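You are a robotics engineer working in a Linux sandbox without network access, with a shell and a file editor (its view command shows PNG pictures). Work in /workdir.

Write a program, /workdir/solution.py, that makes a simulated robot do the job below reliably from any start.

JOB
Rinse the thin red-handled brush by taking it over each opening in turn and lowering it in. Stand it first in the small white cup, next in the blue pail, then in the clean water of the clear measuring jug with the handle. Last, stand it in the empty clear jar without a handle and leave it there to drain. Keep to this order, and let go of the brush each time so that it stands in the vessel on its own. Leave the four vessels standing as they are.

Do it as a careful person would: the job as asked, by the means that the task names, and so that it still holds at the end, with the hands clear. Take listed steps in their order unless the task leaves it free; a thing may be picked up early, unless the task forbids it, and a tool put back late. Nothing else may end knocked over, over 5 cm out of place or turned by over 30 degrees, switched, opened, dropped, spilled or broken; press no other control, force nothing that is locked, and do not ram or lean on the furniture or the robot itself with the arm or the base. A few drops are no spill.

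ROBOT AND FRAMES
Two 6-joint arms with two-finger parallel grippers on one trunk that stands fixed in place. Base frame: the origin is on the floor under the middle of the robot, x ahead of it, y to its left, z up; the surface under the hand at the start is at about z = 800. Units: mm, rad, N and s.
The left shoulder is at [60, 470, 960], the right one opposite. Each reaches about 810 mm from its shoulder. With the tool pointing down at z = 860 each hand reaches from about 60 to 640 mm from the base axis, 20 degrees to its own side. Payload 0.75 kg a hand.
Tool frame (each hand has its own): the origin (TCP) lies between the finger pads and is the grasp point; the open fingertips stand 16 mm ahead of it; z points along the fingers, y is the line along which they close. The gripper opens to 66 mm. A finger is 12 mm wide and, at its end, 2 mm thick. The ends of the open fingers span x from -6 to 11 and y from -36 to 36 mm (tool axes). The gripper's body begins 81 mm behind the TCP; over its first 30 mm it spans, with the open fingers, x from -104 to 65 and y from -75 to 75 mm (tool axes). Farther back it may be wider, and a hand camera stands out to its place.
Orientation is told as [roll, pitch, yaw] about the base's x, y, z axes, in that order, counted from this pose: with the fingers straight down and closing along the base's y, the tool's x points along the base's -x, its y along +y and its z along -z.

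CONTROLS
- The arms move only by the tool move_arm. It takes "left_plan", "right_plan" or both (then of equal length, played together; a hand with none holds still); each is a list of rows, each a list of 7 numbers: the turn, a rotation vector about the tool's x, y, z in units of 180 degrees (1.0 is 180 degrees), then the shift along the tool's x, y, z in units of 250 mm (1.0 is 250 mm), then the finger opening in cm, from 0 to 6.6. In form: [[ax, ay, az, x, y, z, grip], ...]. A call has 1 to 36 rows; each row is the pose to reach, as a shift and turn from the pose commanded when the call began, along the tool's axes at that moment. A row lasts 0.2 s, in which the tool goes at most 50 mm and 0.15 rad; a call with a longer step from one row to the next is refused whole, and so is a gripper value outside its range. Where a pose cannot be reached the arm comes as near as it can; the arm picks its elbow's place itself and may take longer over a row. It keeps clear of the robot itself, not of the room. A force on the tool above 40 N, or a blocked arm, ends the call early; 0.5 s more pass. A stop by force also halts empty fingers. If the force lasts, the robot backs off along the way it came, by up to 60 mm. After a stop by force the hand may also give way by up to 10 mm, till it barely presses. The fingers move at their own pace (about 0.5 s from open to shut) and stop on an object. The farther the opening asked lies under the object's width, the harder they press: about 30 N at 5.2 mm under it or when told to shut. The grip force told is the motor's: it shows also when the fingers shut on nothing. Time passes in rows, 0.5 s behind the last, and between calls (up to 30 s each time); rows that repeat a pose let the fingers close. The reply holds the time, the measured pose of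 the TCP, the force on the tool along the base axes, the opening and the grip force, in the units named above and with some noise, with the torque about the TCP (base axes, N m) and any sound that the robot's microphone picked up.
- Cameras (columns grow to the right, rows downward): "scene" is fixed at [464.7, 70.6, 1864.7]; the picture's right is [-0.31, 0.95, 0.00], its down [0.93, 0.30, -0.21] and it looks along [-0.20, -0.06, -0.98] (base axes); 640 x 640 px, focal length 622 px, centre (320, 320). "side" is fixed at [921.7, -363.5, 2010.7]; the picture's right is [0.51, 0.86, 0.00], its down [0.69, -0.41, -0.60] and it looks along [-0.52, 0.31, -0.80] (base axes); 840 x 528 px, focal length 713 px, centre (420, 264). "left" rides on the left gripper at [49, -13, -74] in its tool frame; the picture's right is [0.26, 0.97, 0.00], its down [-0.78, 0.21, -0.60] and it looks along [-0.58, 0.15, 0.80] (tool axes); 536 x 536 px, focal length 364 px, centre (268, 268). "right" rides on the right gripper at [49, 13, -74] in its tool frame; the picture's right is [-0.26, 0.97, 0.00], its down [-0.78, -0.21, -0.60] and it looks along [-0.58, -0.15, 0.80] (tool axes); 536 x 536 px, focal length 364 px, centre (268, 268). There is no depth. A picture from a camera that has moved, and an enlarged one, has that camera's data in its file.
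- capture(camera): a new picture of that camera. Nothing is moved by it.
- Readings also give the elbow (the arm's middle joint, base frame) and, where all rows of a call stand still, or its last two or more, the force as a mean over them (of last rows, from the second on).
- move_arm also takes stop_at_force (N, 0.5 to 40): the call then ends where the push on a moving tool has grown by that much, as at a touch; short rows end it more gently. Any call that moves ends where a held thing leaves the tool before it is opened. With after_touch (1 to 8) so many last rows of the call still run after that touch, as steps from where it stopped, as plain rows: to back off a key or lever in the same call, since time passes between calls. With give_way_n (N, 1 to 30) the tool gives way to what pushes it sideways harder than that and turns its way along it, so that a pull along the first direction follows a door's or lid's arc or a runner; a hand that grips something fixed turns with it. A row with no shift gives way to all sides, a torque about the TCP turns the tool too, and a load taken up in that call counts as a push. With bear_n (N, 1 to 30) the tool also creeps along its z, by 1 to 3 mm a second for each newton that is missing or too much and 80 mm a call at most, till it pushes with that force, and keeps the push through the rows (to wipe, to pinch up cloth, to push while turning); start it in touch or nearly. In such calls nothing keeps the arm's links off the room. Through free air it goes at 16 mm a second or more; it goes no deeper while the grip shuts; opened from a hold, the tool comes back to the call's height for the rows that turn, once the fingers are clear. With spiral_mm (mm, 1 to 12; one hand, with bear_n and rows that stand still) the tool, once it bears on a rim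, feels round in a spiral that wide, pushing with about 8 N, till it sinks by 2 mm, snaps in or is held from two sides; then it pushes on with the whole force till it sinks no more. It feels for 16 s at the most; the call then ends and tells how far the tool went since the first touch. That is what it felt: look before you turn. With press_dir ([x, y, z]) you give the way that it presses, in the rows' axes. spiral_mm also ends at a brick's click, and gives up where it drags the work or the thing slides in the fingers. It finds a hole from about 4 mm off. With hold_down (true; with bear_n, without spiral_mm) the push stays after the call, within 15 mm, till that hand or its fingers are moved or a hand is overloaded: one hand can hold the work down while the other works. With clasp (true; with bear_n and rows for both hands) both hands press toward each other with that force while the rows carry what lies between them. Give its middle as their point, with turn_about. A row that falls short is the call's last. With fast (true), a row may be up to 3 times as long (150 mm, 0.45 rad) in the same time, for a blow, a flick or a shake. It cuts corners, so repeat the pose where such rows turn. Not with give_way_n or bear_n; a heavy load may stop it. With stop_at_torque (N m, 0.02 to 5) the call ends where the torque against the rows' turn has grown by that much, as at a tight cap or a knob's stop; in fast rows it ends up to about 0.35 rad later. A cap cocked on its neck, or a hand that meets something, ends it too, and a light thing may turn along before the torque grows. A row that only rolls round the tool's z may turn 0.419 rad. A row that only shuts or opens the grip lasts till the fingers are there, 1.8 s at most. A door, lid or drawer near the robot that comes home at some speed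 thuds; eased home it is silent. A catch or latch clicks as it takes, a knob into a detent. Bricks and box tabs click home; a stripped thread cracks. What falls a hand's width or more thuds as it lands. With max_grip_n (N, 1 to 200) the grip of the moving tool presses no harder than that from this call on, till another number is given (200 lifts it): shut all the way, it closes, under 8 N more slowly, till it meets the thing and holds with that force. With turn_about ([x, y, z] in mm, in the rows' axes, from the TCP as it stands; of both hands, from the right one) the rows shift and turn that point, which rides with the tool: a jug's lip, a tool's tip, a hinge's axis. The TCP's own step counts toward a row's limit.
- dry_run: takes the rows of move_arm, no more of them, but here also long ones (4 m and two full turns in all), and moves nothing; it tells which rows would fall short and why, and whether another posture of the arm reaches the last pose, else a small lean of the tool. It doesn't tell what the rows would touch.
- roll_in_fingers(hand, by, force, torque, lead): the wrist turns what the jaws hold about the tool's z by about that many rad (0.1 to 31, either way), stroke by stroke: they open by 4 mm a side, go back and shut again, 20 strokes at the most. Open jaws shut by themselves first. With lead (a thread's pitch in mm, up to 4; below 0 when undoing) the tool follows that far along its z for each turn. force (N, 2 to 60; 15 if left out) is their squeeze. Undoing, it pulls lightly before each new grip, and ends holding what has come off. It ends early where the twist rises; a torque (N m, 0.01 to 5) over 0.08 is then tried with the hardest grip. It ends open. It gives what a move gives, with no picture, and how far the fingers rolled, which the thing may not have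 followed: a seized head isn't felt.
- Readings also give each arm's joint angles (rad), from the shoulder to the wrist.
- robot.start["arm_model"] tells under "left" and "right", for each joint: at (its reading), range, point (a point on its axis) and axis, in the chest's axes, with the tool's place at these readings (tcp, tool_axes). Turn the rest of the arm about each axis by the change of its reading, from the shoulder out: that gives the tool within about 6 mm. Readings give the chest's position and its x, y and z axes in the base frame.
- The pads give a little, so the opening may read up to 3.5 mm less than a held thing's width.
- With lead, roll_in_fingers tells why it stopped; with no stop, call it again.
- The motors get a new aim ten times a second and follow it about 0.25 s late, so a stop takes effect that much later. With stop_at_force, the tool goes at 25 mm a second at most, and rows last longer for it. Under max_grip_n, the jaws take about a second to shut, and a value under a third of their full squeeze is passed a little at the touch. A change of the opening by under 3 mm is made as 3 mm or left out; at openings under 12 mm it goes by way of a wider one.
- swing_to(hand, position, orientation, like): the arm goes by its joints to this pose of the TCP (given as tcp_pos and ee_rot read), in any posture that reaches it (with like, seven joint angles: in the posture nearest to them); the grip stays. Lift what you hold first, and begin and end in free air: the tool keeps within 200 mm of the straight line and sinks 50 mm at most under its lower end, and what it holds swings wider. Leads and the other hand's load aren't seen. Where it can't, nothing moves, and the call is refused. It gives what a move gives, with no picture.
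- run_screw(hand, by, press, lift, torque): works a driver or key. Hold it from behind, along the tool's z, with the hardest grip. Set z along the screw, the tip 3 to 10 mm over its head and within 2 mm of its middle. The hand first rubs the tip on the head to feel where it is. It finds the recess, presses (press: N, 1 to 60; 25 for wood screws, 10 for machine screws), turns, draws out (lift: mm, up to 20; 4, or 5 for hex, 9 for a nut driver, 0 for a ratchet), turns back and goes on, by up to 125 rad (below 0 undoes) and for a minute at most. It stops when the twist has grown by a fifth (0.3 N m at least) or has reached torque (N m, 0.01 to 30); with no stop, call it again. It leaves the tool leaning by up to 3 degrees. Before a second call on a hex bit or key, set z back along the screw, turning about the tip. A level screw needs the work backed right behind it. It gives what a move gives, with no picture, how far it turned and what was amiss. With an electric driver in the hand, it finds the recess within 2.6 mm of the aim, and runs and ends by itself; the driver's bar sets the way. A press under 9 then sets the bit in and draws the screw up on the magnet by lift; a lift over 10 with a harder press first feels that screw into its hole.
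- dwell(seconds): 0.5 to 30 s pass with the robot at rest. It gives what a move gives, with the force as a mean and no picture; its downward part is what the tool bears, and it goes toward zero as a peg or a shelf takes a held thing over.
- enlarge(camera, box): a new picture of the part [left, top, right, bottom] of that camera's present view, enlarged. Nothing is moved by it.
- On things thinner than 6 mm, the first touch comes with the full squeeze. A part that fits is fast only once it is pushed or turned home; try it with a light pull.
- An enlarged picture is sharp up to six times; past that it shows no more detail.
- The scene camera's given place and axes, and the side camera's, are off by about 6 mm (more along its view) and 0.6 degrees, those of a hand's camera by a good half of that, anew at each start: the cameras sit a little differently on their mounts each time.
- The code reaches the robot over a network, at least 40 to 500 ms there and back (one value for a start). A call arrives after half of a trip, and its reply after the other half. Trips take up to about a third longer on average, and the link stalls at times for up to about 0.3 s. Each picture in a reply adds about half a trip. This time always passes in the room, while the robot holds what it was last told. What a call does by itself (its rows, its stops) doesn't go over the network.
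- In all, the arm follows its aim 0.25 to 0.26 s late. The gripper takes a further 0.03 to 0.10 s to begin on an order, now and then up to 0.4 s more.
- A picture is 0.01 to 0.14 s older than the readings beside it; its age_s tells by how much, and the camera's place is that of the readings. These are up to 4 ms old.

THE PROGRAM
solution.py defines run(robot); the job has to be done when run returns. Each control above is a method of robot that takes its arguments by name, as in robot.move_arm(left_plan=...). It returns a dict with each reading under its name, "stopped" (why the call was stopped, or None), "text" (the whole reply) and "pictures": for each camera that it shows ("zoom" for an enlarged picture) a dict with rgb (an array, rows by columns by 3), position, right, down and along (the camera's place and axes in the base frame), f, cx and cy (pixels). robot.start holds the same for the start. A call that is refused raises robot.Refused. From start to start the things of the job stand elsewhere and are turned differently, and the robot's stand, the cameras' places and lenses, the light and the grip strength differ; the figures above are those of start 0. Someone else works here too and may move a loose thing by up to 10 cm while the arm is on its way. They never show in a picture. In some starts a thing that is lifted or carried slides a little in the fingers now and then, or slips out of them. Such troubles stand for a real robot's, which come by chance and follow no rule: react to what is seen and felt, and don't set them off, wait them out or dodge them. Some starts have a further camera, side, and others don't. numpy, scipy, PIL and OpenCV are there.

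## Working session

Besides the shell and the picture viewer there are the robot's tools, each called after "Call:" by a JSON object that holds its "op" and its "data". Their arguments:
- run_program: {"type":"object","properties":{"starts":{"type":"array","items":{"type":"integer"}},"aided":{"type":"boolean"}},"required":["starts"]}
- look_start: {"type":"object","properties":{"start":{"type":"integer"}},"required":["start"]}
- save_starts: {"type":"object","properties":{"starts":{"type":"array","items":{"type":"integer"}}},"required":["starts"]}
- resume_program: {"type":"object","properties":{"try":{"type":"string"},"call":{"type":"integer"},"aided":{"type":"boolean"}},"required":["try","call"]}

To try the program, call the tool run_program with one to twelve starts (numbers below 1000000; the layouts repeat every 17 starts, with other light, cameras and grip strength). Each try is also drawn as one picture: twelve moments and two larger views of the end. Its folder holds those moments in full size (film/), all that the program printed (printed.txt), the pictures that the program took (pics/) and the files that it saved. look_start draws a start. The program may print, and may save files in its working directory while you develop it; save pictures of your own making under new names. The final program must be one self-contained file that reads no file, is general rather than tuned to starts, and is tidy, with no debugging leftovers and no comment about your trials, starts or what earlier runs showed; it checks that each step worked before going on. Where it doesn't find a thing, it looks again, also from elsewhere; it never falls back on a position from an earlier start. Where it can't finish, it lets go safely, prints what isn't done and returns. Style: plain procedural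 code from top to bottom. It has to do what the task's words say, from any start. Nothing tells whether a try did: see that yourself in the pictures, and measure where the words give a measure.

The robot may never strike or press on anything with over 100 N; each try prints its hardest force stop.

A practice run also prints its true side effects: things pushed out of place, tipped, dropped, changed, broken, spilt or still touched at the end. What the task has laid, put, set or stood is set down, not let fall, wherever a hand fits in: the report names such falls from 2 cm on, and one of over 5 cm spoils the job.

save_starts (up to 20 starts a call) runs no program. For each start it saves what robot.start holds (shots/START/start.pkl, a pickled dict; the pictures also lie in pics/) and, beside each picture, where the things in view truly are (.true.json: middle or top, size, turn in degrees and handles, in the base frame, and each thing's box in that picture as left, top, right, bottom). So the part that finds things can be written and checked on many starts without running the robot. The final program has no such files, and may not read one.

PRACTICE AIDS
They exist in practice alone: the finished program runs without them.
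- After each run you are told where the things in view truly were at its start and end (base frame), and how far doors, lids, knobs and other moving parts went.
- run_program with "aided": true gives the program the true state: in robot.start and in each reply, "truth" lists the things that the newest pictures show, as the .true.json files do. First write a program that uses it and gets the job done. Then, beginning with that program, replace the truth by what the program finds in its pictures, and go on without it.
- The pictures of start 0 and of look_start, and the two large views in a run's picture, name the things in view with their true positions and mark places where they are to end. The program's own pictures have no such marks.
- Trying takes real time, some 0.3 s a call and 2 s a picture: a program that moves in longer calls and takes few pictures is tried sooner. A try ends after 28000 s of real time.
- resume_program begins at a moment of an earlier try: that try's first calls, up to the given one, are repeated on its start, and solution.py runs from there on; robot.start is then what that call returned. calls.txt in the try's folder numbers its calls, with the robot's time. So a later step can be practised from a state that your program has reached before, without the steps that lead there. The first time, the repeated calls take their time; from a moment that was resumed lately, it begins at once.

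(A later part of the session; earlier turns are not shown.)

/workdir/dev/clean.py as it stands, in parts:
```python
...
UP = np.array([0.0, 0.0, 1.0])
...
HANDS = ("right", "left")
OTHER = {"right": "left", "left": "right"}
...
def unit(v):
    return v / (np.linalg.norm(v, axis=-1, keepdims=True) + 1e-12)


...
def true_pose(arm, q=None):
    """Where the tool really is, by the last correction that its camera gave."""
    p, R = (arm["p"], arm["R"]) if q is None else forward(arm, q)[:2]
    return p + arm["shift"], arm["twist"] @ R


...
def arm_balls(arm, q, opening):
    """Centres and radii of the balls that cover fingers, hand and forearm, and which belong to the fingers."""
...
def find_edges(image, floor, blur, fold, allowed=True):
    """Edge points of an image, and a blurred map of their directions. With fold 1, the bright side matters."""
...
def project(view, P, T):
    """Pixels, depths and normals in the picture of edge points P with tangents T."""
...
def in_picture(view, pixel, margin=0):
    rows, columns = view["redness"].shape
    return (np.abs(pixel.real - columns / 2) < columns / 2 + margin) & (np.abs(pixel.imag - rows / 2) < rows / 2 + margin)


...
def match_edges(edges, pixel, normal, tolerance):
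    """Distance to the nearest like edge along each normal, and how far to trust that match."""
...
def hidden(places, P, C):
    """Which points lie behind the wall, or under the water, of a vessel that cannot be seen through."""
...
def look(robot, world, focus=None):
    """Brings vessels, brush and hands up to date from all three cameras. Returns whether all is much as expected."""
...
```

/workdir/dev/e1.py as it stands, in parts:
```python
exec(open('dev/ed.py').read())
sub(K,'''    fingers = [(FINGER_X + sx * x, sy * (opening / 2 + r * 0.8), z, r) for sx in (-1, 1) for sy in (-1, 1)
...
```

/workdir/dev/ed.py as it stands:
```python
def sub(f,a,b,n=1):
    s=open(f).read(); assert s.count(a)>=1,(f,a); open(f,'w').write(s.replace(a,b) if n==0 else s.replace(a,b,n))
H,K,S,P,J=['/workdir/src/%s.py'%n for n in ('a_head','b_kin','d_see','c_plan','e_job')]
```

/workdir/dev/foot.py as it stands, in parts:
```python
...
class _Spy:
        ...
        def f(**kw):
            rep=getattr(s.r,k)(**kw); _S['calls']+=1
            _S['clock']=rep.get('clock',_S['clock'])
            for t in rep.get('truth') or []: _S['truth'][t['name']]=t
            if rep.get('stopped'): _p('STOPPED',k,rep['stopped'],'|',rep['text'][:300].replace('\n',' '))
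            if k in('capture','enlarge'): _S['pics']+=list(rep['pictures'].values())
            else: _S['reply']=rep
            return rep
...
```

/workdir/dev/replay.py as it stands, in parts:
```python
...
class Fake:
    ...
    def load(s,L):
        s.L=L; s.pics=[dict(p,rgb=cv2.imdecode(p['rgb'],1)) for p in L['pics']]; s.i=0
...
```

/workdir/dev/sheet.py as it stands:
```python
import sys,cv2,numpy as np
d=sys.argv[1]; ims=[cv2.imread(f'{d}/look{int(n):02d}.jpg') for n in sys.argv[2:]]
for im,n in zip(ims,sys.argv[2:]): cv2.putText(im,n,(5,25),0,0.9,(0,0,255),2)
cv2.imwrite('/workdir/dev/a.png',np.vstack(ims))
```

```bash
cd /workdir; sed -n '/feel_down/,/plan_pick pail/p' runs/015_start3011/log.txt | cut -c1-300; echo; sed -n '/plan_pick jug/,/plan_stance jug/p' runs/015_start3007/log.txt | cut -c1-300; echo;  sed -n '/plan_stance pail/,/plan_pick jug/p' runs/015_start3008/log.txt | cut -c1-300; timeout 60 python dev/sheet.py runs/015_start3011 7 9 10
```

```text
 32  86.1 feel_down ends [3.9 2.9 4.7] 
 33  87.2 set_fingers right True 8.7 F [ 6.  5. -1.] 
 34  89.2 slide_to True err [1.5 1.2 0.6] 0.5 deg F [ -0.   0. -11.] 
 35  91.7 slide_to True err [-0.7 -0.5 -0.2] 0.1 deg F [-1.  2. -9.] 
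 39  93.0 LOOK 5 True t3.3 sup [[96, 108, 0, 38], [12, 0, 0, 0], [22, 76, 7, 14]] brush [23, 51, 24] others [85] strain 3 vis [368  16 267] seen cup,pail,jar
            right fix [-0.8 -0.7  0.4  0.2  0.1 -0.3] held [-93.1   0.1   0.5] 80 tipshift [-2.4 -0.3  1.3] w 8.7
            tip [ 302.8 -154.9  916.5] lean 90 in None
 39  93.0 plan_stance cup: [330.   6. 195.] 
 40 102.4 travel right True q [ 0.9  0.1  1.9 -1.   1.   1.8] err [1.3 0.2 1.1] margin 2 
 44 103.6 LOOK 6 True t3.5 sup [[12, 206, 50, 27], [0, 0, 0, 0], [23, 113, 12, 19]] brush [27, 32, 37] others [98] strain 4 vis [444   0 440] seen cup,pail,jug,jar
            right fix [-0.6  1.7  0.7  0.1  0.1  0.3] held [-93.4   0.7   0.9] 81 tipshift [ 0.3 -0.1 -3. ] w 8.7
            tip [ 398.  -194.2  919.7] lean 28 in None
 45 109.7 slide_to True err [-0.9  1.7 -3.5] 0.8 deg F [ 8. 13. -0.] 
 46 113.2 slide_to True err [ 0.9 -0.3  0.2] 0.1 deg F [2. 2. 5.] 
 50 114.5 LOOK 7 True t3.4 sup [[12, 210, 26, 13], [2, 0, 0, 0], [22, 117, 17, 20]] brush [29, 34, 31] others [89] strain 2 vis [382  19 456] seen cup,pail,jug,jar
            right fix [-1.   0.6 -0.   0.1  0.   0. ] held [-93.5   1.2   0.9] 82 tipshift [ 0.3 -0.1 -2.4] w 8.7
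            tip [ 385.8 -192.4  827.5] lean 28 in None
 51 121.0 slide_to True err [0.8 0.4 3.8] 1.0 deg F [3. 1. 7.] 
 55 122.3 LOOK 8 True t3.5 sup [[2, 213, 22, 0], [27, 0, 0, 0], [5, 126, 18, 24]] brush [30, 27, 28] others [66] strain 6 vis [351  47 460] seen cup,pail,jug,jar
            right fix [-0.4  0.3 -2.4  0.4  1.2  0. ] held [-94.4   1.4   7.5] 86 tipshift [ 0.7  0.1 -9.2] w 8.7
            tip [ 377.5 -187.   806.8] lean 33 in cup
 56 128.6 slide_to True err [0.2 0.9 0.9] 0.9 deg F [2. 2. 5.] 
 60 129.8 LOOK 9 True t3.1 sup [[4, 210, 23, 0], [29, 0, 0, 0], [0, 125, 18, 23]] brush [28, 26, 32] others [66] strain 3 vis [354  46 445] seen cup,pail,jug,jar
            right fix [-0.1  0.2 -2.8  0.2  0.5 -0.1] held [-94.3   1.6  15.3] 91 tipshift [ 0.5  0.2 -9.6] w 8.7
            tip [ 379.  -188.2  806.4] lean 32 in cup
 62 137.2 slide_to True err [-0.7 -0.2 -0.7] 0.5 deg F [ 6. 11. -7.] 
 67 141.2 LOOK 10 True t2.5 sup [[68, 232, 36, 19], [21, 0, 0, 0], [26, 126, 19, 21]] brush [42, 35, 36] others [106, 106] strain 5 vis [521  47 487] seen cup,pail,jug,jar MOVED cup [-7.2  4.7]
            right fix [-2.8  1.3 -2.3  0.2  0.7  0.5]
            tip [ 369.6 -182.3  802.3] lean 36 in cup
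 67 141.2 transfer =========== cup True t51.0
 67 141.2 plan_pick pail: right station 55 angle -55 roll 0 t2.5

108 226.1 plan_pick jug: left station 10 angle 15 roll 0 
109 239.5 travel right True q [-0.3 -0.   1.4  0.6  1.9 -1.7] err [-2.7 -3.9  0. ] margin 1 
114 242.6 LOOK 18 True t1.8 sup [[66, 219, 132, 75], [37, 114, 93, 89], [31, 141, 87, 67]] brush [34, 14, 16] others [63, 67] strain 8 vis [943 860 917] seen cup,pail,jug,jar MOVED jar [ 0.4 -3.3]
            right fix [-2.1  0.1  2.8 -0.3 -0.3 -0. ]
            tip [596.7 -54.5 802.6] lean 52 in pail
117 257.1 travel left True q [-1.2  0.5  1.7  1.5  0.9 -2. ] err [ 1.1 -1.6 -0.7] margin 2 
121 258.4 LOOK 19 True t2.2 sup [[89, 243, 101, 23], [53, 95, 72, 44], [0, 129, 38, 0]] brush [41, 18, 7] others [68, 65] strain 6 vis [692 781 346] seen cup,pail,jug,jar
            left fix [ 2.3 -1.1  2.4 -0.1 -1.6 -0.2]
            tip [596.6 -54.9 802.6] lean 52 in pail
122 265.0 slide_to True err [ 0.6 -0.   3. ] 0.5 deg F [-7. 14.  3.] 
123 266.7 slide_to True err [ 1.5 -0.4 -0.3] 0.4 deg F [-0. -4.  4.] 
124 268.6 slide_to True err [-1.2 -0.8 -0.9] 0.7 deg F [ 4. -9. -3.] 
128 269.9 LOOK 20 True t2.2 sup [[90, 244, 107, 22], [55, 90, 70, 30], [4, 144, 15, 0]] brush [40, 14, 6] others [63, 61] strain 5 vis [676 729 294] seen cup,pail,jug,jar
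            left fix [ 0.6 -0.7  0.5 -0.2 -0.3 -0.1]
            tip [597.  -55.  802.5] lean 52 in pail
129 276.0 slide_to True err [-0.1 -1.9  0.8] 0.2 deg F [-8. 16.  4.] 
130 277.9 slide_to True err [ 0.2 -0.  -1. ] 0.1 deg F [  5. -12.  -4.] 
131 279.1 set_fingers left True 2.2 F [  6. -13.  -3.] 
132 281.2 slide_to True err [-0.7  1.9 -6.6] 1.0 deg F [-2.  0. -9.] 
133 286.1 slide_to True err [-1.4  0.5 -1.2] 0.6 deg F [ 2. -0. -8.] 
137 287.4 LOOK 21 True t2.0 sup [[85, 237, 79, 80], [17, 98, 74, 68], [0, 19, 10, 0]] brush [37, 28, 30] others [78] strain 13 vis [783 768  88] seen cup,pail,jug,jar
            left fix [-1.5 -0.8 -1.6  0.  -0.4  0.3] held [ 4.3  0.8 -5. ] 16 tipshift [ 8.5  2.8 -3.6] w 1.9
            tip [520.9 -30.2 938.7] lean 50 in None
137 287.4 plan_stance jug: [150.   6.  75.] 

 93 182.7 plan_stance pail: [105.  18. 180.] 
 95 195.1 travel left True q [-0.6  0.5  0.8 -0.2  1.6 -2.4] err [-1.4  3.  -2. ] margin 2 
 99 196.3 LOOK 14 True t2.2 sup [[76, 233, 63, 92], [41, 131, 91, 80], [0, 68, 10, 41]] brush [22, 20, 43] others [81] strain 9 vis [776 902 311] seen cup,pail,jug,jar
            left fix [-2.1 -7.6  2.8  0.2 -0.2  0.4] held [-27.2  -0.2 -39.8] 34 tipshift [ 0.8 -1.2  0.2] w 7.4
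            tip [517.   56.4 951. ] lean 46 in None
100 201.1 slide_to True err [ 0.6 -0.3  2. ] 0.8 deg F [ 19. -12.   4.] 
101 206.0 slide_to True err [-0.1 -0.9 -1. ] 0.5 deg F [2. 0. 7.] 
105 207.2 LOOK 15 True t2.2 sup [[105, 168, 32, 68], [41, 114, 39, 81], [0, 33, 12, 7]] brush [20, 15, 37] others [74] strain 2 vis [591 724 158] seen cup,pail,jug,jar
            left fix [-0.2 -0.1  1.3 -0.4  0.4 -0.3] held [-26.3  -0.3 -40.1] 35 tipshift [ 1.4 -0.4 -0.6] w 7.4
            tip [526.6   5.8 828.7] lean 48 in None
106 212.3 slide_to True err [-3.4  3.3 -6.5] 1.3 deg F [-11.   9.   2.] 
110 213.5 LOOK 16 True t2.2 sup [[103, 162, 36, 55], [43, 107, 37, 78], [0, 19, 6, 4]] brush [11, 8, 31] others [52] strain 2 vis [590 675 168] seen cup,pail,jug,jar
            left fix [-0.2  0.   0.6 -0.   0.1  0. ] held [-25.7  -0.6 -38.9] 35 tipshift [1.9 0.7 0.3] w 7.4
            tip [525.6   1.3 794.5] lean 47 in pail
112 220.2 slide_to True err [-2.5  1.  -5.9] 0.8 deg F [ 2. -3. -8.] 
117 224.0 LOOK 17 True t2.4 sup [[106, 151, 20, 49], [45, 113, 75, 82], [0, 49, 19, 6]] brush [25, 21, 38] others [2, 21, 82, 2] strain 6 vis [545 831 240] seen cup,pail,jug,jar MOVED pail [-2.1  2.1]
            left fix [ 0.9 -1.3  0.9  0.1  0.   0.2]
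            tip [530.1  -8.4 802.5] lean 53 in pail
117 224.0 transfer =========== pail True t30.4
117 224.0 plan_pick jug: left station 75 angle -35 roll 0 
```

View /workdir/dev/a.png

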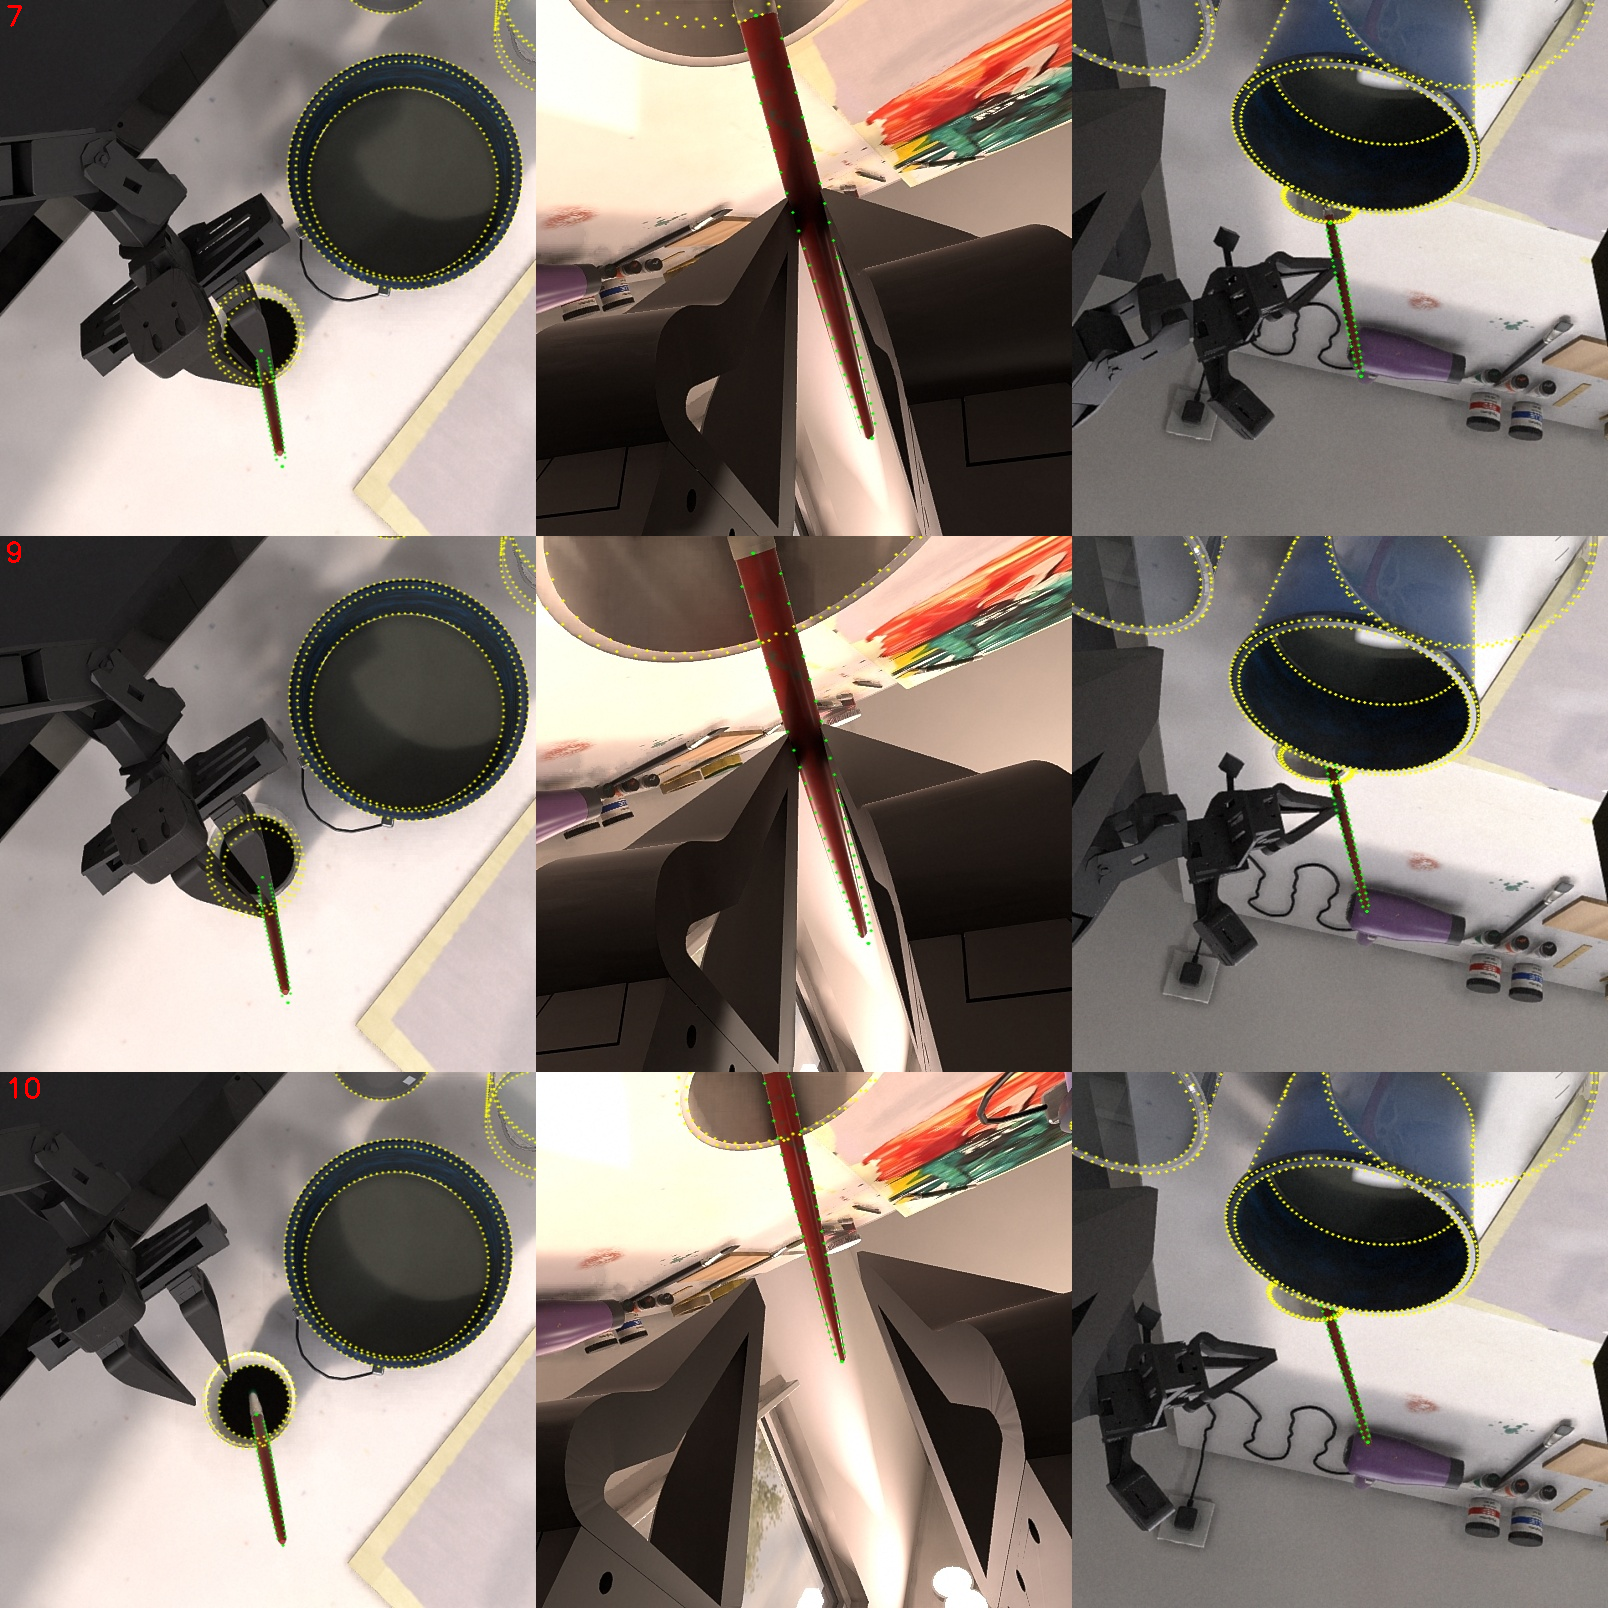

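```bash
cd /workdir; timeout 60 python dev/sheet.py runs/015_start3007 19 20 21
```

```text
(no output)
```

View /workdir/dev/a.png

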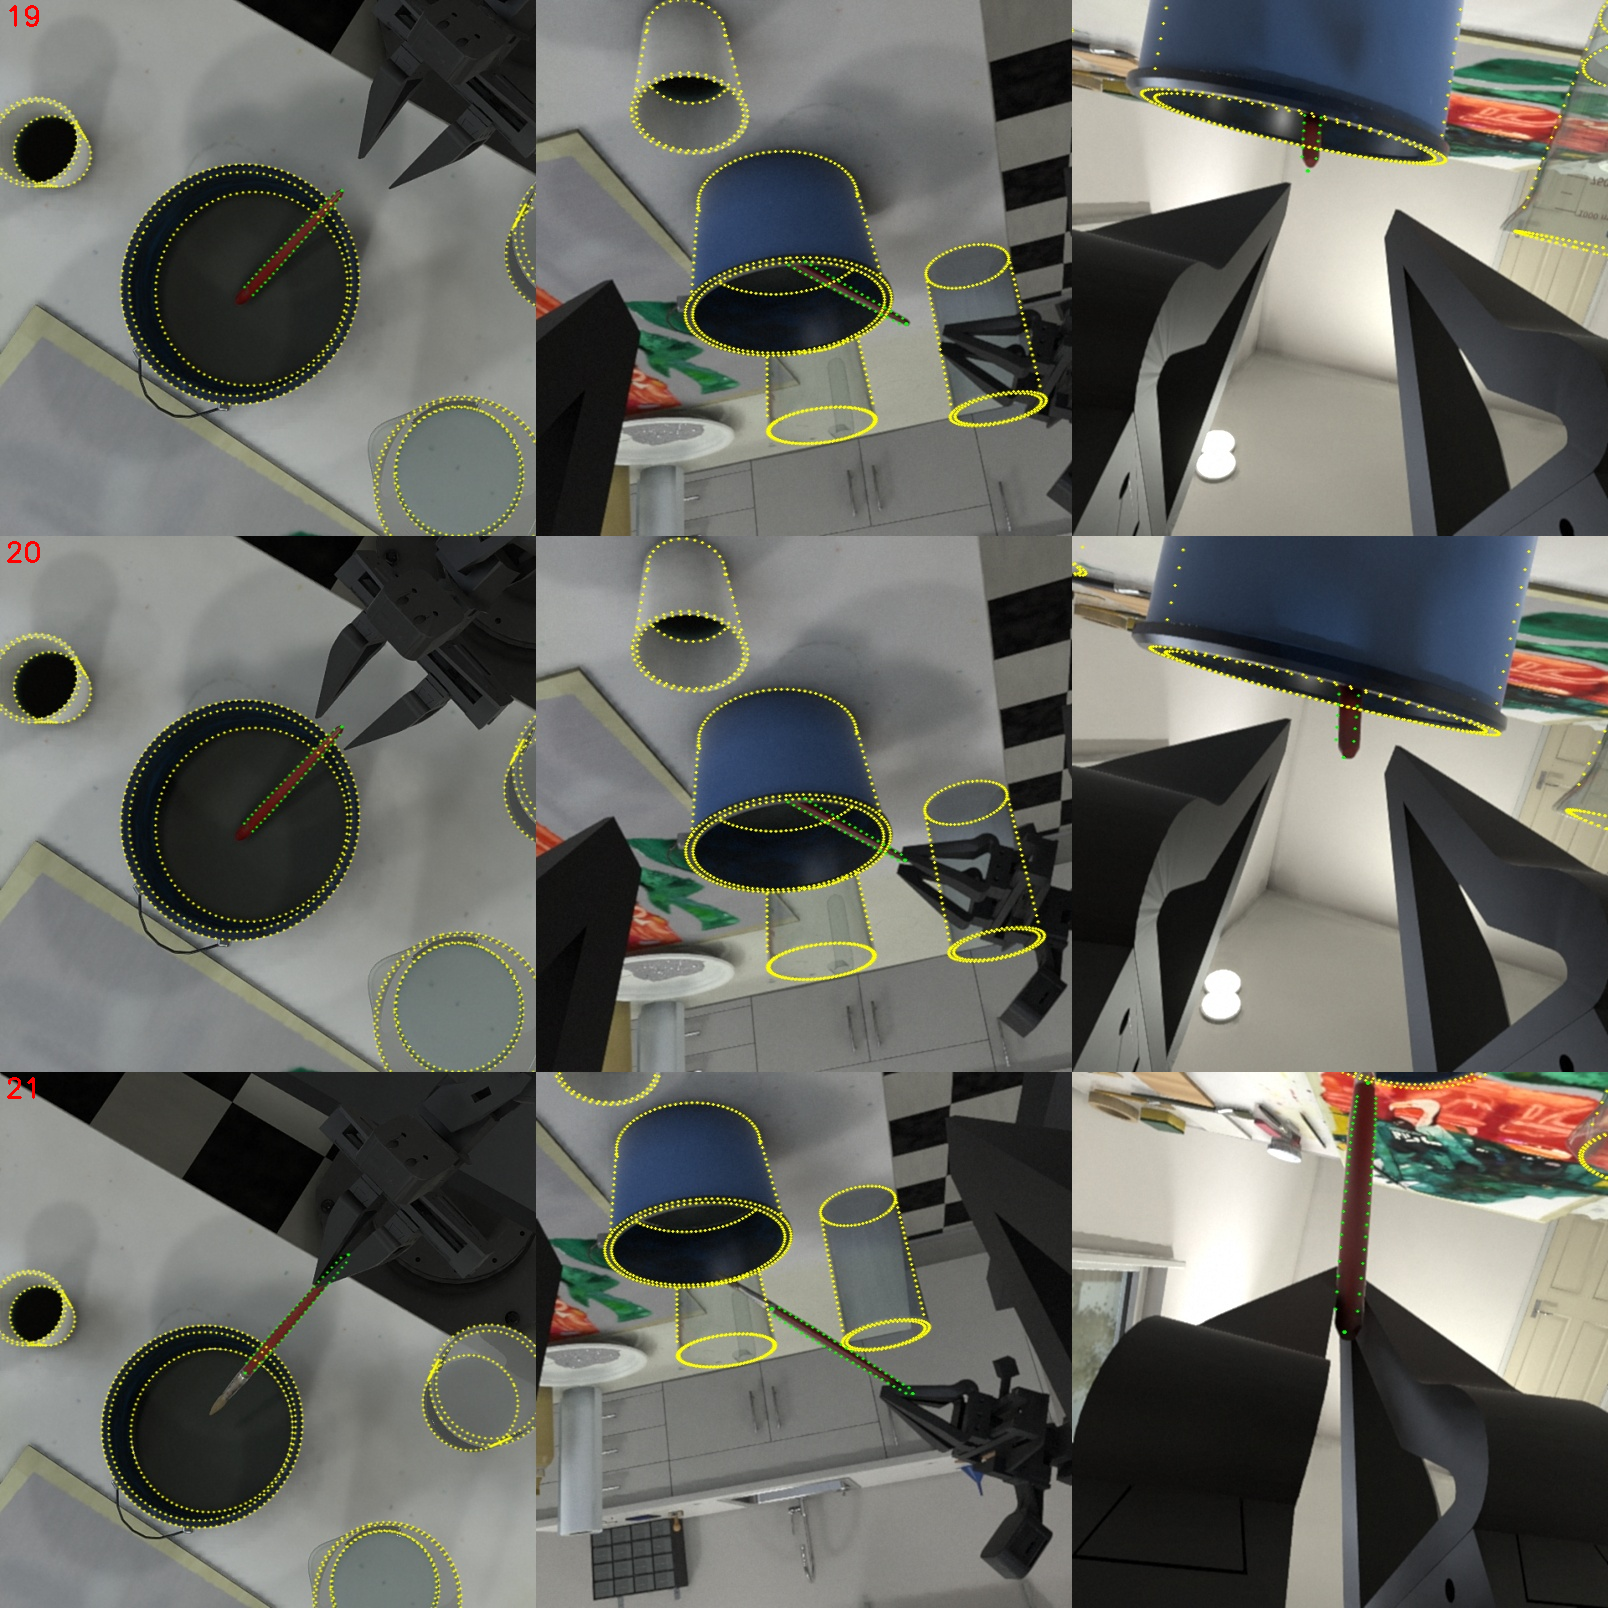

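```bash
cd /workdir; timeout 200 python dev/g2.py 015_start3007:20:h 015_start3007:20:s 015_start3007:21:h 015_start3007:21:s
```

```text
015_start3007:20:h 30.1 view dir in tool [ 0.47  0.88 -0.03]
015_start3007:20:s 30.1 view dir in tool [ 0.93 -0.16  0.33]
015_start3007:21:h 1.9 view dir in tool [ 0.31  0.93 -0.19]
015_start3007:21:s 1.9 view dir in tool [ 0.95 -0.17  0.27]
```

View /workdir/dev/a.png

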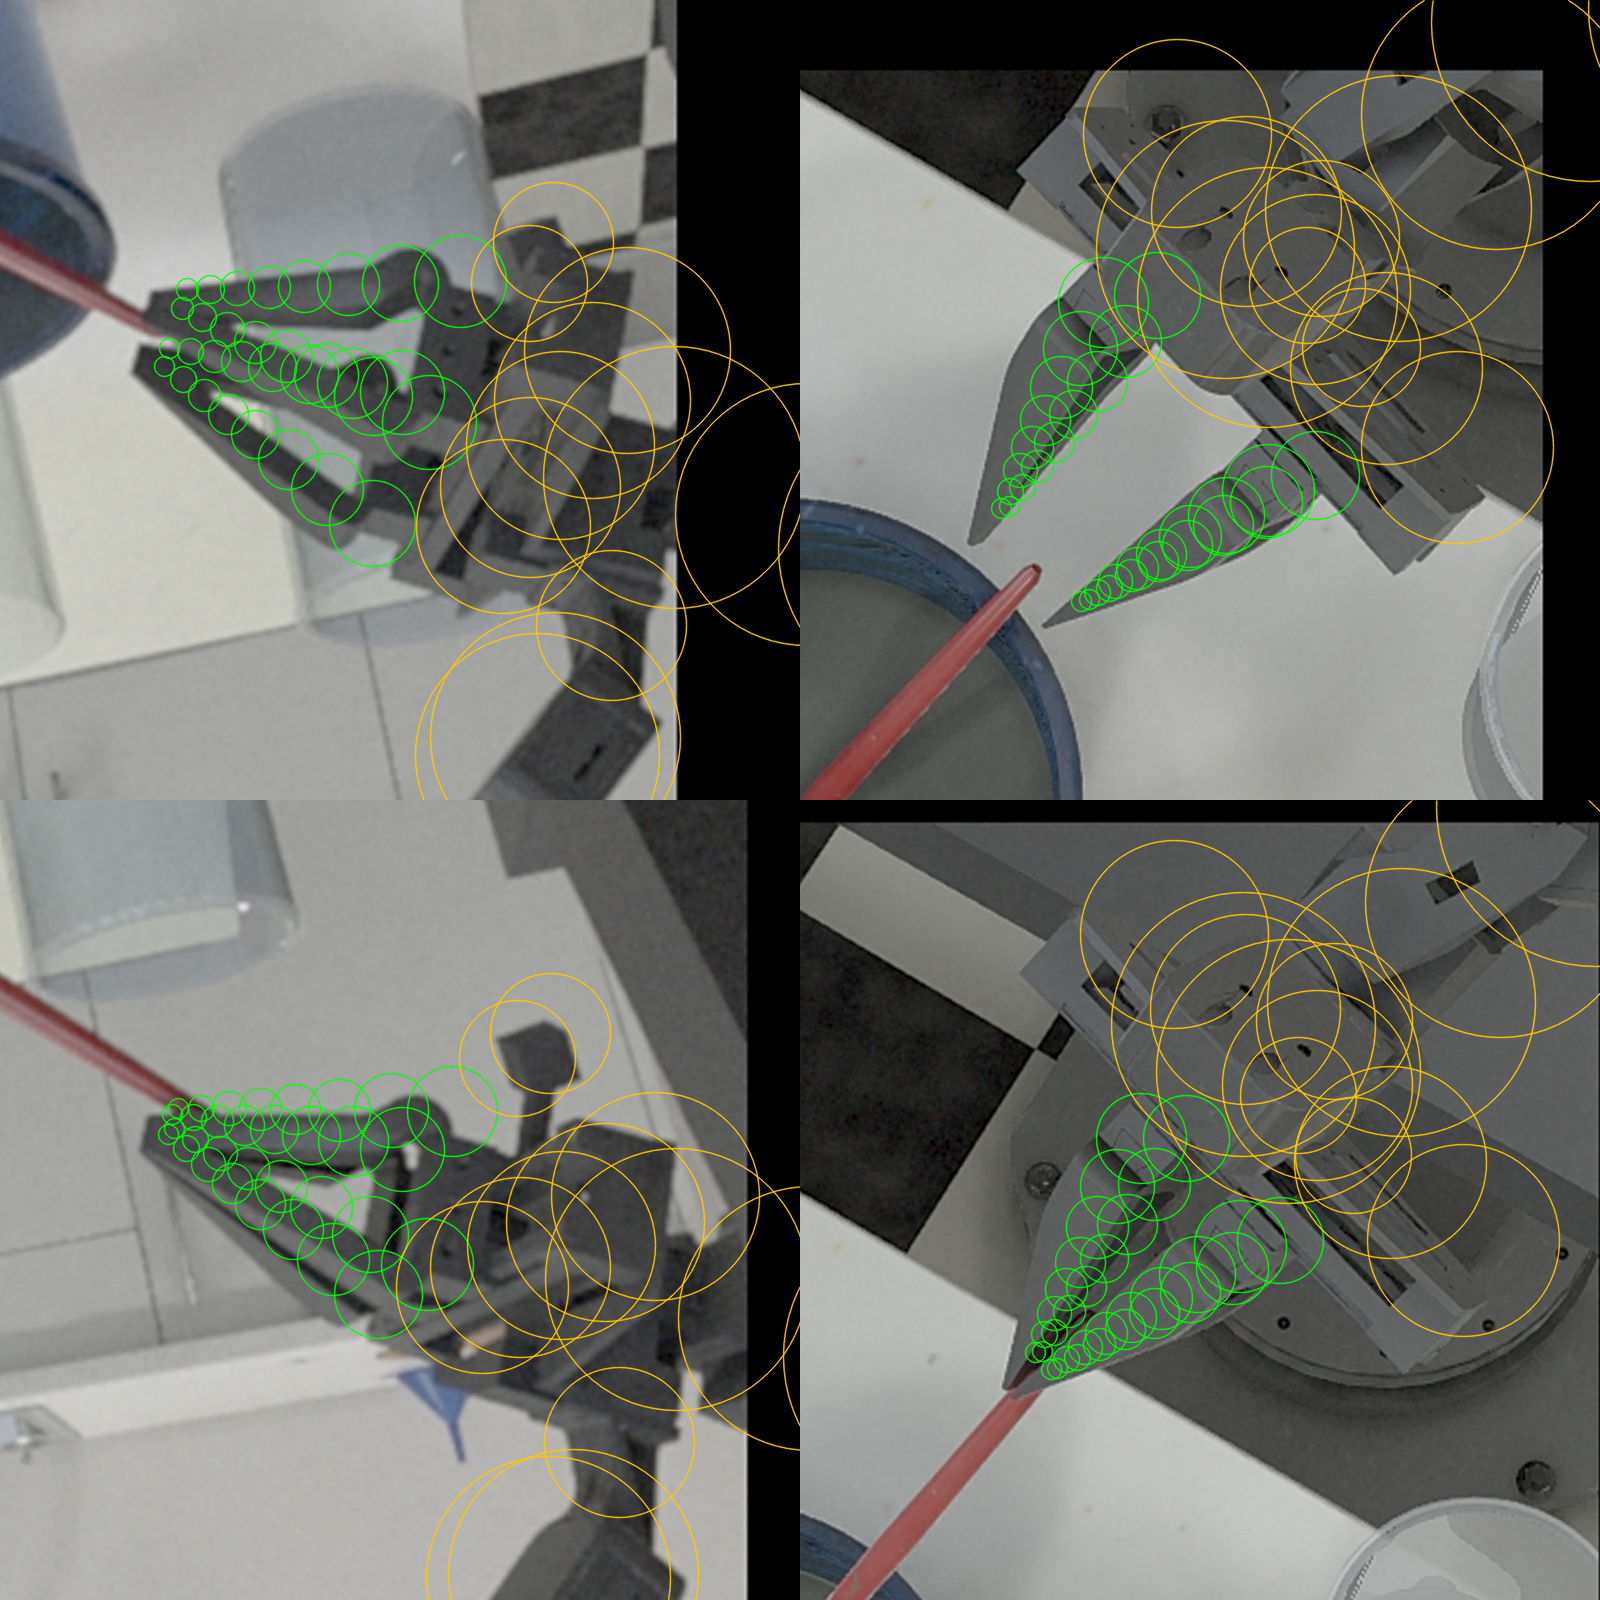

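```bash
cd /workdir; cp -r src dev/src_v5; mkdir -p dev/F; cat > dev/f1.py <<'E'
exec(open('dev/lib.py').read())
import os,re
START=pickle.load(open('shots/0/start.pkl','rb'))
class Fake:
    def __init__(s,d): s.d=d; s.i=0; s.start=START
    def dwell(s,**k): return s.d['reply']
    def pic(s):
        p=s.d['pics'][s.i]; s.i+=1; return dict(p,rgb=cv2.imdecode(p['rgb'],1))
    def capture(s,camera): return dict(pictures={camera:s.pic()})
    def enlarge(s,camera,box): return dict(pictures={'zoom':s.pic()})
_adj=adjust; F=[]
def adjust(v,*a):
    r=_adj(v,*a); F.append(r); return r
for rd in sys.argv[1:]:
    L=open(rd+'/log.txt').read().split('\n'); todo=[]; n=None
    for l in L:
        m=re.search(r'LOOK (\d+)',l)
        if m: n=int(m[1])
        if 'plan_pick' in l: plan=l.split('plan_pick')[1]
        m=re.search(r'set_fingers (\w+) \w+ ([\d.]+)',l)
        if m: todo+=[(n,m[1],float(m[2]),plan,'pre'),(n+3,m[1],float(m[2]),plan,'held')]
    for n,hand,wd,plan,kind in todo:
        out=f'dev/F/{rd.split("/")[-1]}_{n:02d}.pkl'
        if os.path.exists(out) or not os.path.exists(f'{rd}/look{n:02d}.pkl'): continue
        d=pickle.load(open(f'{rd}/look{n:02d}.pkl','rb')); w=d['world']; F.clear()
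        for k in('seen','gone'): w.setdefault(k,[])
        try:
            look(Fake(d),w,d['focus']); views=[f for f in F if f['places'] is w['places']][0]['views']
        except Exception as e: print(out,e); continue
        pickle.dump(dict(world=w,hand=hand,width=wd,plan=plan,kind=kind,pics=d['pics'],cams=[{k:v[k] for k in('C','R','f','centre')} for v in views]),open(out,'wb'))
E
ls -d runs/011* runs/015* runs/014_start4016 runs/010_start1018 | timeout 570 xargs -P2 -n1 python dev/f1.py; ls dev/F | wc -l
```

```text
dev/F/010_start1018_04.pkl 'unsure'
dev/F/010_start1018_07.pkl 'unsure'
dev/F/010_start1018_12.pkl 'unsure'
dev/F/010_start1018_15.pkl 'unsure'
dev/F/010_start1018_20.pkl 'unsure'
dev/F/010_start1018_23.pkl 'unsure'
dev/F/010_start1018_29.pkl 'unsure'
dev/F/010_start1018_32.pkl 'unsure'
204
```

```bash
cd /workdir; cat > dev/f2.py <<'E'
exec(open('dev/lib.py').read())
def wedge(g):
    xa,xb,zt,t,xai,xbi,xao,xbo,yo,yi,y0=g
    return np.array([[xa,y0,zt],[xb,y0,zt],[xa,t,zt],[xb,t,zt],[xai,yi,-14],[xbi,yi,-14],[xao,yo,-14],[xbo,yo,-14]])
G0=np.array([8.3,-2.1,17.6,1.8,18,-14,14,-10,16,0,0])
def silhouette(view,arm,W,shift=0):
    p,R=true_pose(arm); p=p+shift; out=[]
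    cs=[p+((W+[0,arm['width']/2,0])*[1,s,1])@R.T for s in(-1,1)]
    pix=[project(view,c,c)[0] for c in cs]; pts=[np.c_[x.real,x.imag].astype(np.float32) for x in pix]
    hulls=[cv2.convexHull(x,returnPoints=False).ravel() for x in pts]
    for k in (0,1):
        for a,b in zip(hulls[k],np.roll(hulls[k],-1)):
            if min(a,b)<4:
                n=int(np.linalg.norm(np.cross(cs[k][b]-cs[k][a],unit(p-view['C'])))/2.5)
                for t in (np.arange(n)+.5)/max(n,1):
                    x=pts[k][a]+t*(pts[k][b]-pts[k][a])
                    if cv2.pointPolygonTest(pts[1-k][hulls[1-k]],x.tolist(),False)<0: out.append((k,a,b,t))
    return np.array(out).reshape(-1,4)
def points(arm,W,S,shift=0):
    p,R=true_pose(arm); k,a,b=S[:,:3].T.astype(int); t=S[:,3:]
    sg=np.c_[1+0*k,2*k-1,1+0*k]; A=(W[a]+[0,arm['width']/2,0])*sg; B=(W[b]+[0,arm['width']/2,0])*sg
    return p+shift+(A+t*(B-A))@R.T,(B-A)@R.T
def unblocked(view,arm,P):
    c,r,f=arm_balls(arm,arm['q'],arm['width']); c,r=c[~f],r[~f]*.9
    u=unit(view['C']-P); d=c[None]-P[:,None]; t=np.maximum(0,(d*u[:,None]).sum(-1))
    return (np.linalg.norm(d-t[...,None]*u[:,None],axis=-1)>r).all(1)
def load(f):
    d=pickle.load(open(f,'rb')); w=d['world']; arm=w['arms'][d['hand']]; V=[]
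    for i in (0,1+HANDS.index(OTHER[d['hand']])):
        rgb=cv2.imdecode(d['pics'][i]['rgb'],1).astype(np.float32); v=dict(d['cams'][i],redness=rgb[...,0]*0,rgb=rgb.astype(np.uint8))
        sc=v['f']/np.linalg.norm(true_pose(arm)[0]-v['C']); v['sc']=sc
        v['dark']=find_edges(-np.log(rgb[...,0]+25),3e-4,np.clip(1.0*sc,1.2,4),1); V.append(v)
    d.pop('pics'); return dict(d,arm=arm,V=V,name=f[6:-4])
def los(arm):
    return true_pose(arm)[1]@unit(np.array([3,0,15])-arm['mount'][0])
E
cat > dev/f3.py <<'E'
exec(open('dev/f2.py').read())
D=[load(f) for f in sorted(glob.glob('dev/F/*.pkl'))]
for d in D:
    for v in d['V']: v['dark'].pop('field')
g=G0.copy()
for d in D: d['x']=np.zeros(3)
for it,tol in enumerate((5,4,3,2,1.5,1.2,1,1,.8,.8,.8,.8)):
    Hg,bg=np.eye(11)/25,(G0-g)/25; keep=[]
    for d in D:
        arm=d['arm']; l=los(arm); Pi=np.linalg.inv(1.5**2*np.eye(3)+16*np.outer(l,l)); Hx,bx,Hxg=Pi.copy(),-Pi@d['x'],np.zeros((3,11)); d['sup']=[]; hg,b_=np.zeros((11,11)),np.zeros(11)
        for v in d['V']:
            S=silhouette(v,arm,wedge(g),d['x'])
            if not len(S): d['sup'].append((0,0)); continue
            P,T=points(arm,wedge(g),S,d['x']); px,dep,n=project(v,P,T)
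            ok=in_picture(v,px)&unblocked(v,arm,P)&~hidden(d['world']['places'],P,v['C'])
            sc=dep/v['f']; m=match_edges(v['dark'],px,n,tol/sc)*[sc,ok]
            plane=np.c_[n.real,n.imag,-((px-v['centre'])*n.conj()).real/v['f']]@v['R'].T
            Jg=np.stack([((points(arm,wedge(g+e),S,d['x'])[0]-P)*plane).sum(1) for e in np.eye(11)],1)
            w=m[1]/(2*tol**2); Hx+=(plane.T*w)@plane; bx+=(plane.T*w)@m[0]; Hxg+=(plane.T*w)@Jg; hg+=(Jg.T*w)@Jg; b_+=(Jg.T*w)@m[0]
            d['sup'].append((int(m[1].sum()),int(ok.sum())))
        Hi=np.linalg.inv(Hx); Hg+=hg-Hxg.T@Hi@Hxg; bg+=b_-Hxg.T@Hi@bx; keep.append((Hi,bx,Hxg))
    dg=np.linalg.solve(Hg,bg)*(it>2); g+=dg
    for d,(Hi,bx,Hxg) in zip(D,keep): d['x']=d['x']+Hi@(bx-Hxg@dg)
    print(it,g,np.sum([d['sup'] for d in D],0).ravel(),flush=True)
X=np.array([d['x']@true_pose(d['arm'])[1] for d in D]); dep=np.array([d['x']@los(d['arm']) for d in D])
print('mean',X.mean(0),'sd',X.std(0),'depth',dep.mean(),dep.std(),'lateral',np.sqrt(((X**2).sum(1)-dep**2).mean()))
for d,x,e in zip(D,X,dep):
    if np.linalg.norm(x)>4.5 or d['width']<4: print(d['name'],d['kind'],d['plan'][:45],d['width'],x,'%.1f'%e,d['sup'])
pickle.dump((g,{d['name']:d['x'] for d in D}),open('dev/f3.pkl','wb'))
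E
timeout 570 python dev/f3.py
```

```text
bash:  7528 Killed                     timeout 570 python dev/f3.py
```

```bash
cd /workdir; python - <<'E'
exec(open('dev/ed.py').read())
sub('dev/f2.py','''        rgb=cv2.imdecode(d['pics'][i]['rgb'],1).astype(np.float32); v=dict(d['cams'][i],redness=rgb[...,0]*0,rgb=rgb.astype(np.uint8))
        sc=v['f']/np.linalg.norm(true_pose(arm)[0]-v['C']); v['sc']=sc
''','''        rgb=cv2.imdecode(d['pics'][i]['rgb'],1); v=dict(d['cams'][i])
        sc=v['f']/np.linalg.norm(true_pose(arm)[0]-v['C']); v['sc']=sc
        c=project(v,true_pose(arm)[0][None],UP[None])[0][0]; h=int(60*sc); x0,y0=[int(np.clip(a-h,0,n-40)) for a,n in zip((c.real,c.imag),rgb.shape[1::-1])]
        rgb=rgb[y0:y0+2*h,x0:x0+2*h].astype(np.float32); v.update(centre=v['centre']-x0-1j*y0,redness=np.zeros(rgb.shape[:2],np.uint8),rgb=rgb.astype(np.uint8))
''')
E
free -g | head -2; timeout 570 python dev/f3.py
```

```text
               total        used        free      shared  buff/cache   available
Mem:               3           0           3           0           0           3
0 [  8.3  -2.1  17.6   1.8  18.  -14.   14.  -10.   16.    0.    0. ] [2139 3063 5429 7942]
1 [  8.3  -2.1  17.6   1.8  18.  -14.   14.  -10.   16.    0.    0. ] [2080 3049 5391 7939]
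2 [  8.3  -2.1  17.6   1.8  18.  -14.   14.  -10.   16.    0.    0. ] [1923 3049 5018 7940]
3 [  7.8   -1.83  17.58   1.52  17.23 -14.09  13.94 -11.8   15.77   1.63   0.28] [1658 3043 4373 7937]
4 [  7.73  -1.58  17.6    1.47  16.75 -14.02  14.1  -12.9   15.61   2.93   0.23] [1673 3129 4533 8079]
5 [  7.74  -1.47  17.58   1.47  16.17 -14.04  14.19 -13.33  15.55   3.57   0.15] [1778 3257 4881 8242]
6 [  7.79  -1.45  17.58   1.46  15.6  -13.93  14.26 -13.48  15.5    3.73   0.11] [1761 3328 5027 8310]
7 [  7.85  -1.46  17.58   1.44  15.17 -13.78  14.25 -13.52  15.49   3.75   0.1 ] [1807 3369 5197 8347]
8 [  7.9   -1.48  17.58   1.41  14.79 -13.66  14.26 -13.55  15.47   3.72   0.1 ] [1691 3406 4929 8348]
9 [  7.92  -1.48  17.57   1.4   14.53 -13.58  14.26 -13.56  15.46   3.69   0.1 ] [1726 3425 4991 8351]
10 [  7.93  -1.49  17.57   1.39  14.37 -13.54  14.25 -13.56  15.45   3.67   0.1 ] [1730 3427 5015 8350]
11 [  7.94  -1.49  17.57   1.39  14.29 -13.52  14.25 -13.56  15.45   3.66   0.1 ] [1745 3454 5033 8353]
mean [-0.01 -0.06  0.01] sd [1.31 0.77 2.11] depth 0.013046473074473033 2.3715715771619683 lateral 1.0652478799369325
011_start2000_12 pre  pail: right station 35 angle 15 roll 180 t1. 7.3 [ 3.79  0.58 -2.75] -4.2 [(34, 40), (36, 50)]
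011_start2002_04 pre  cup: right station 92 angle -68 roll 0 t1.8 9.0 [-2.01  0.64  4.14] 4.4 [(0, 6), (42, 49)]
011_start2004_20 pre  jug: left station 10 angle 35 roll 0  5.5 [-1.83 -0.33  5.54] 5.7 [(43, 54), (34, 45)]
011_start2005_28 pre  jar: left station 20 angle 15 roll 120 t1.6 0.0 [-0.95 -0.74  2.11] 2.2 [(5, 12), (50, 54)]
011_start2005_31 held  jar: left station 20 angle 15 roll 120 t1.6 0.0 [-0.39  0.03  1.77] 1.8 [(10, 34), (47, 51)]
011_start2007_04 pre  cup: right station 94 angle -80 roll 0 t2.7 8.9 [-3.48 -0.88  5.93] 6.9 [(0, 0), (40, 43)]
011_start2007_07 held  cup: right station 94 angle -80 roll 0 t2.7 8.9 [ 2.07  0.58 -4.64] -5.1 [(1, 16), (4, 16)]
011_start2008_04 pre  cup: right station 94 angle 80 roll 180 t2.6 8.7 [ 1.03 -4.87  0.83] 1.0 [(6, 17), (39, 47)]
011_start2008_07 held  cup: right station 94 angle 80 roll 180 t2.6 8.7 [ 2.29  1.1  -7.29] -7.6 [(0, 0), (21, 50)]
011_start2009_04 pre  cup: right station 94 angle -80 roll 0 t1.7 9.0 [-2.41 -0.21  4.31] 4.9 [(0, 5), (42, 48)]
011_start2010_15 held  pail: right station 55 angle 75 roll 180 t1. 7.6 [ 2.4   0.94 -4.51] -5.2 [(7, 32), (6, 51)]
014_start4016_34 pre  jar: left station 20 angle 55 roll 210 t1.7 3.2 [-1.94  0.84  1.82] 2.6 [(38, 46), (40, 52)]
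014_start4016_37 held  jar: left station 20 angle 55 roll 210 t1.7 3.2 [-2.11  0.6   1.72] 2.6 [(19, 31), (27, 34)]
015_start3004_04 pre  cup: right station 114 angle 80 roll 180 t4. 8.9 [-1.3  -1.09  4.63] 4.8 [(0, 0), (42, 50)]
015_start3007_04 pre  cup: right station 112 angle -68 roll 0 t4.8 8.6 [-3.72 -1.17  7.95] 8.8 [(0, 2), (38, 48)]
015_start3007_07 held  cup: right station 112 angle -68 roll 0 t4.8 8.6 [-4.91 -1.35  4.52] 6.4 [(16, 35), (21, 31)]
015_start3007_12 pre  pail: right station 55 angle -55 roll 15 t1. 6.7 [-3.7  -1.81  8.01] 9.0 [(0, 0), (26, 53)]
015_start3007_20 pre  jug: left station 10 angle 15 roll 0  2.2 [-4.29 -0.16  5.44] 6.7 [(18, 45), (31, 46)]
015_start3007_23 held  jug: left station 10 angle 15 roll 0  2.2 [-0.57 -0.76  2.74] 2.6 [(3, 14), (22, 30)]
```

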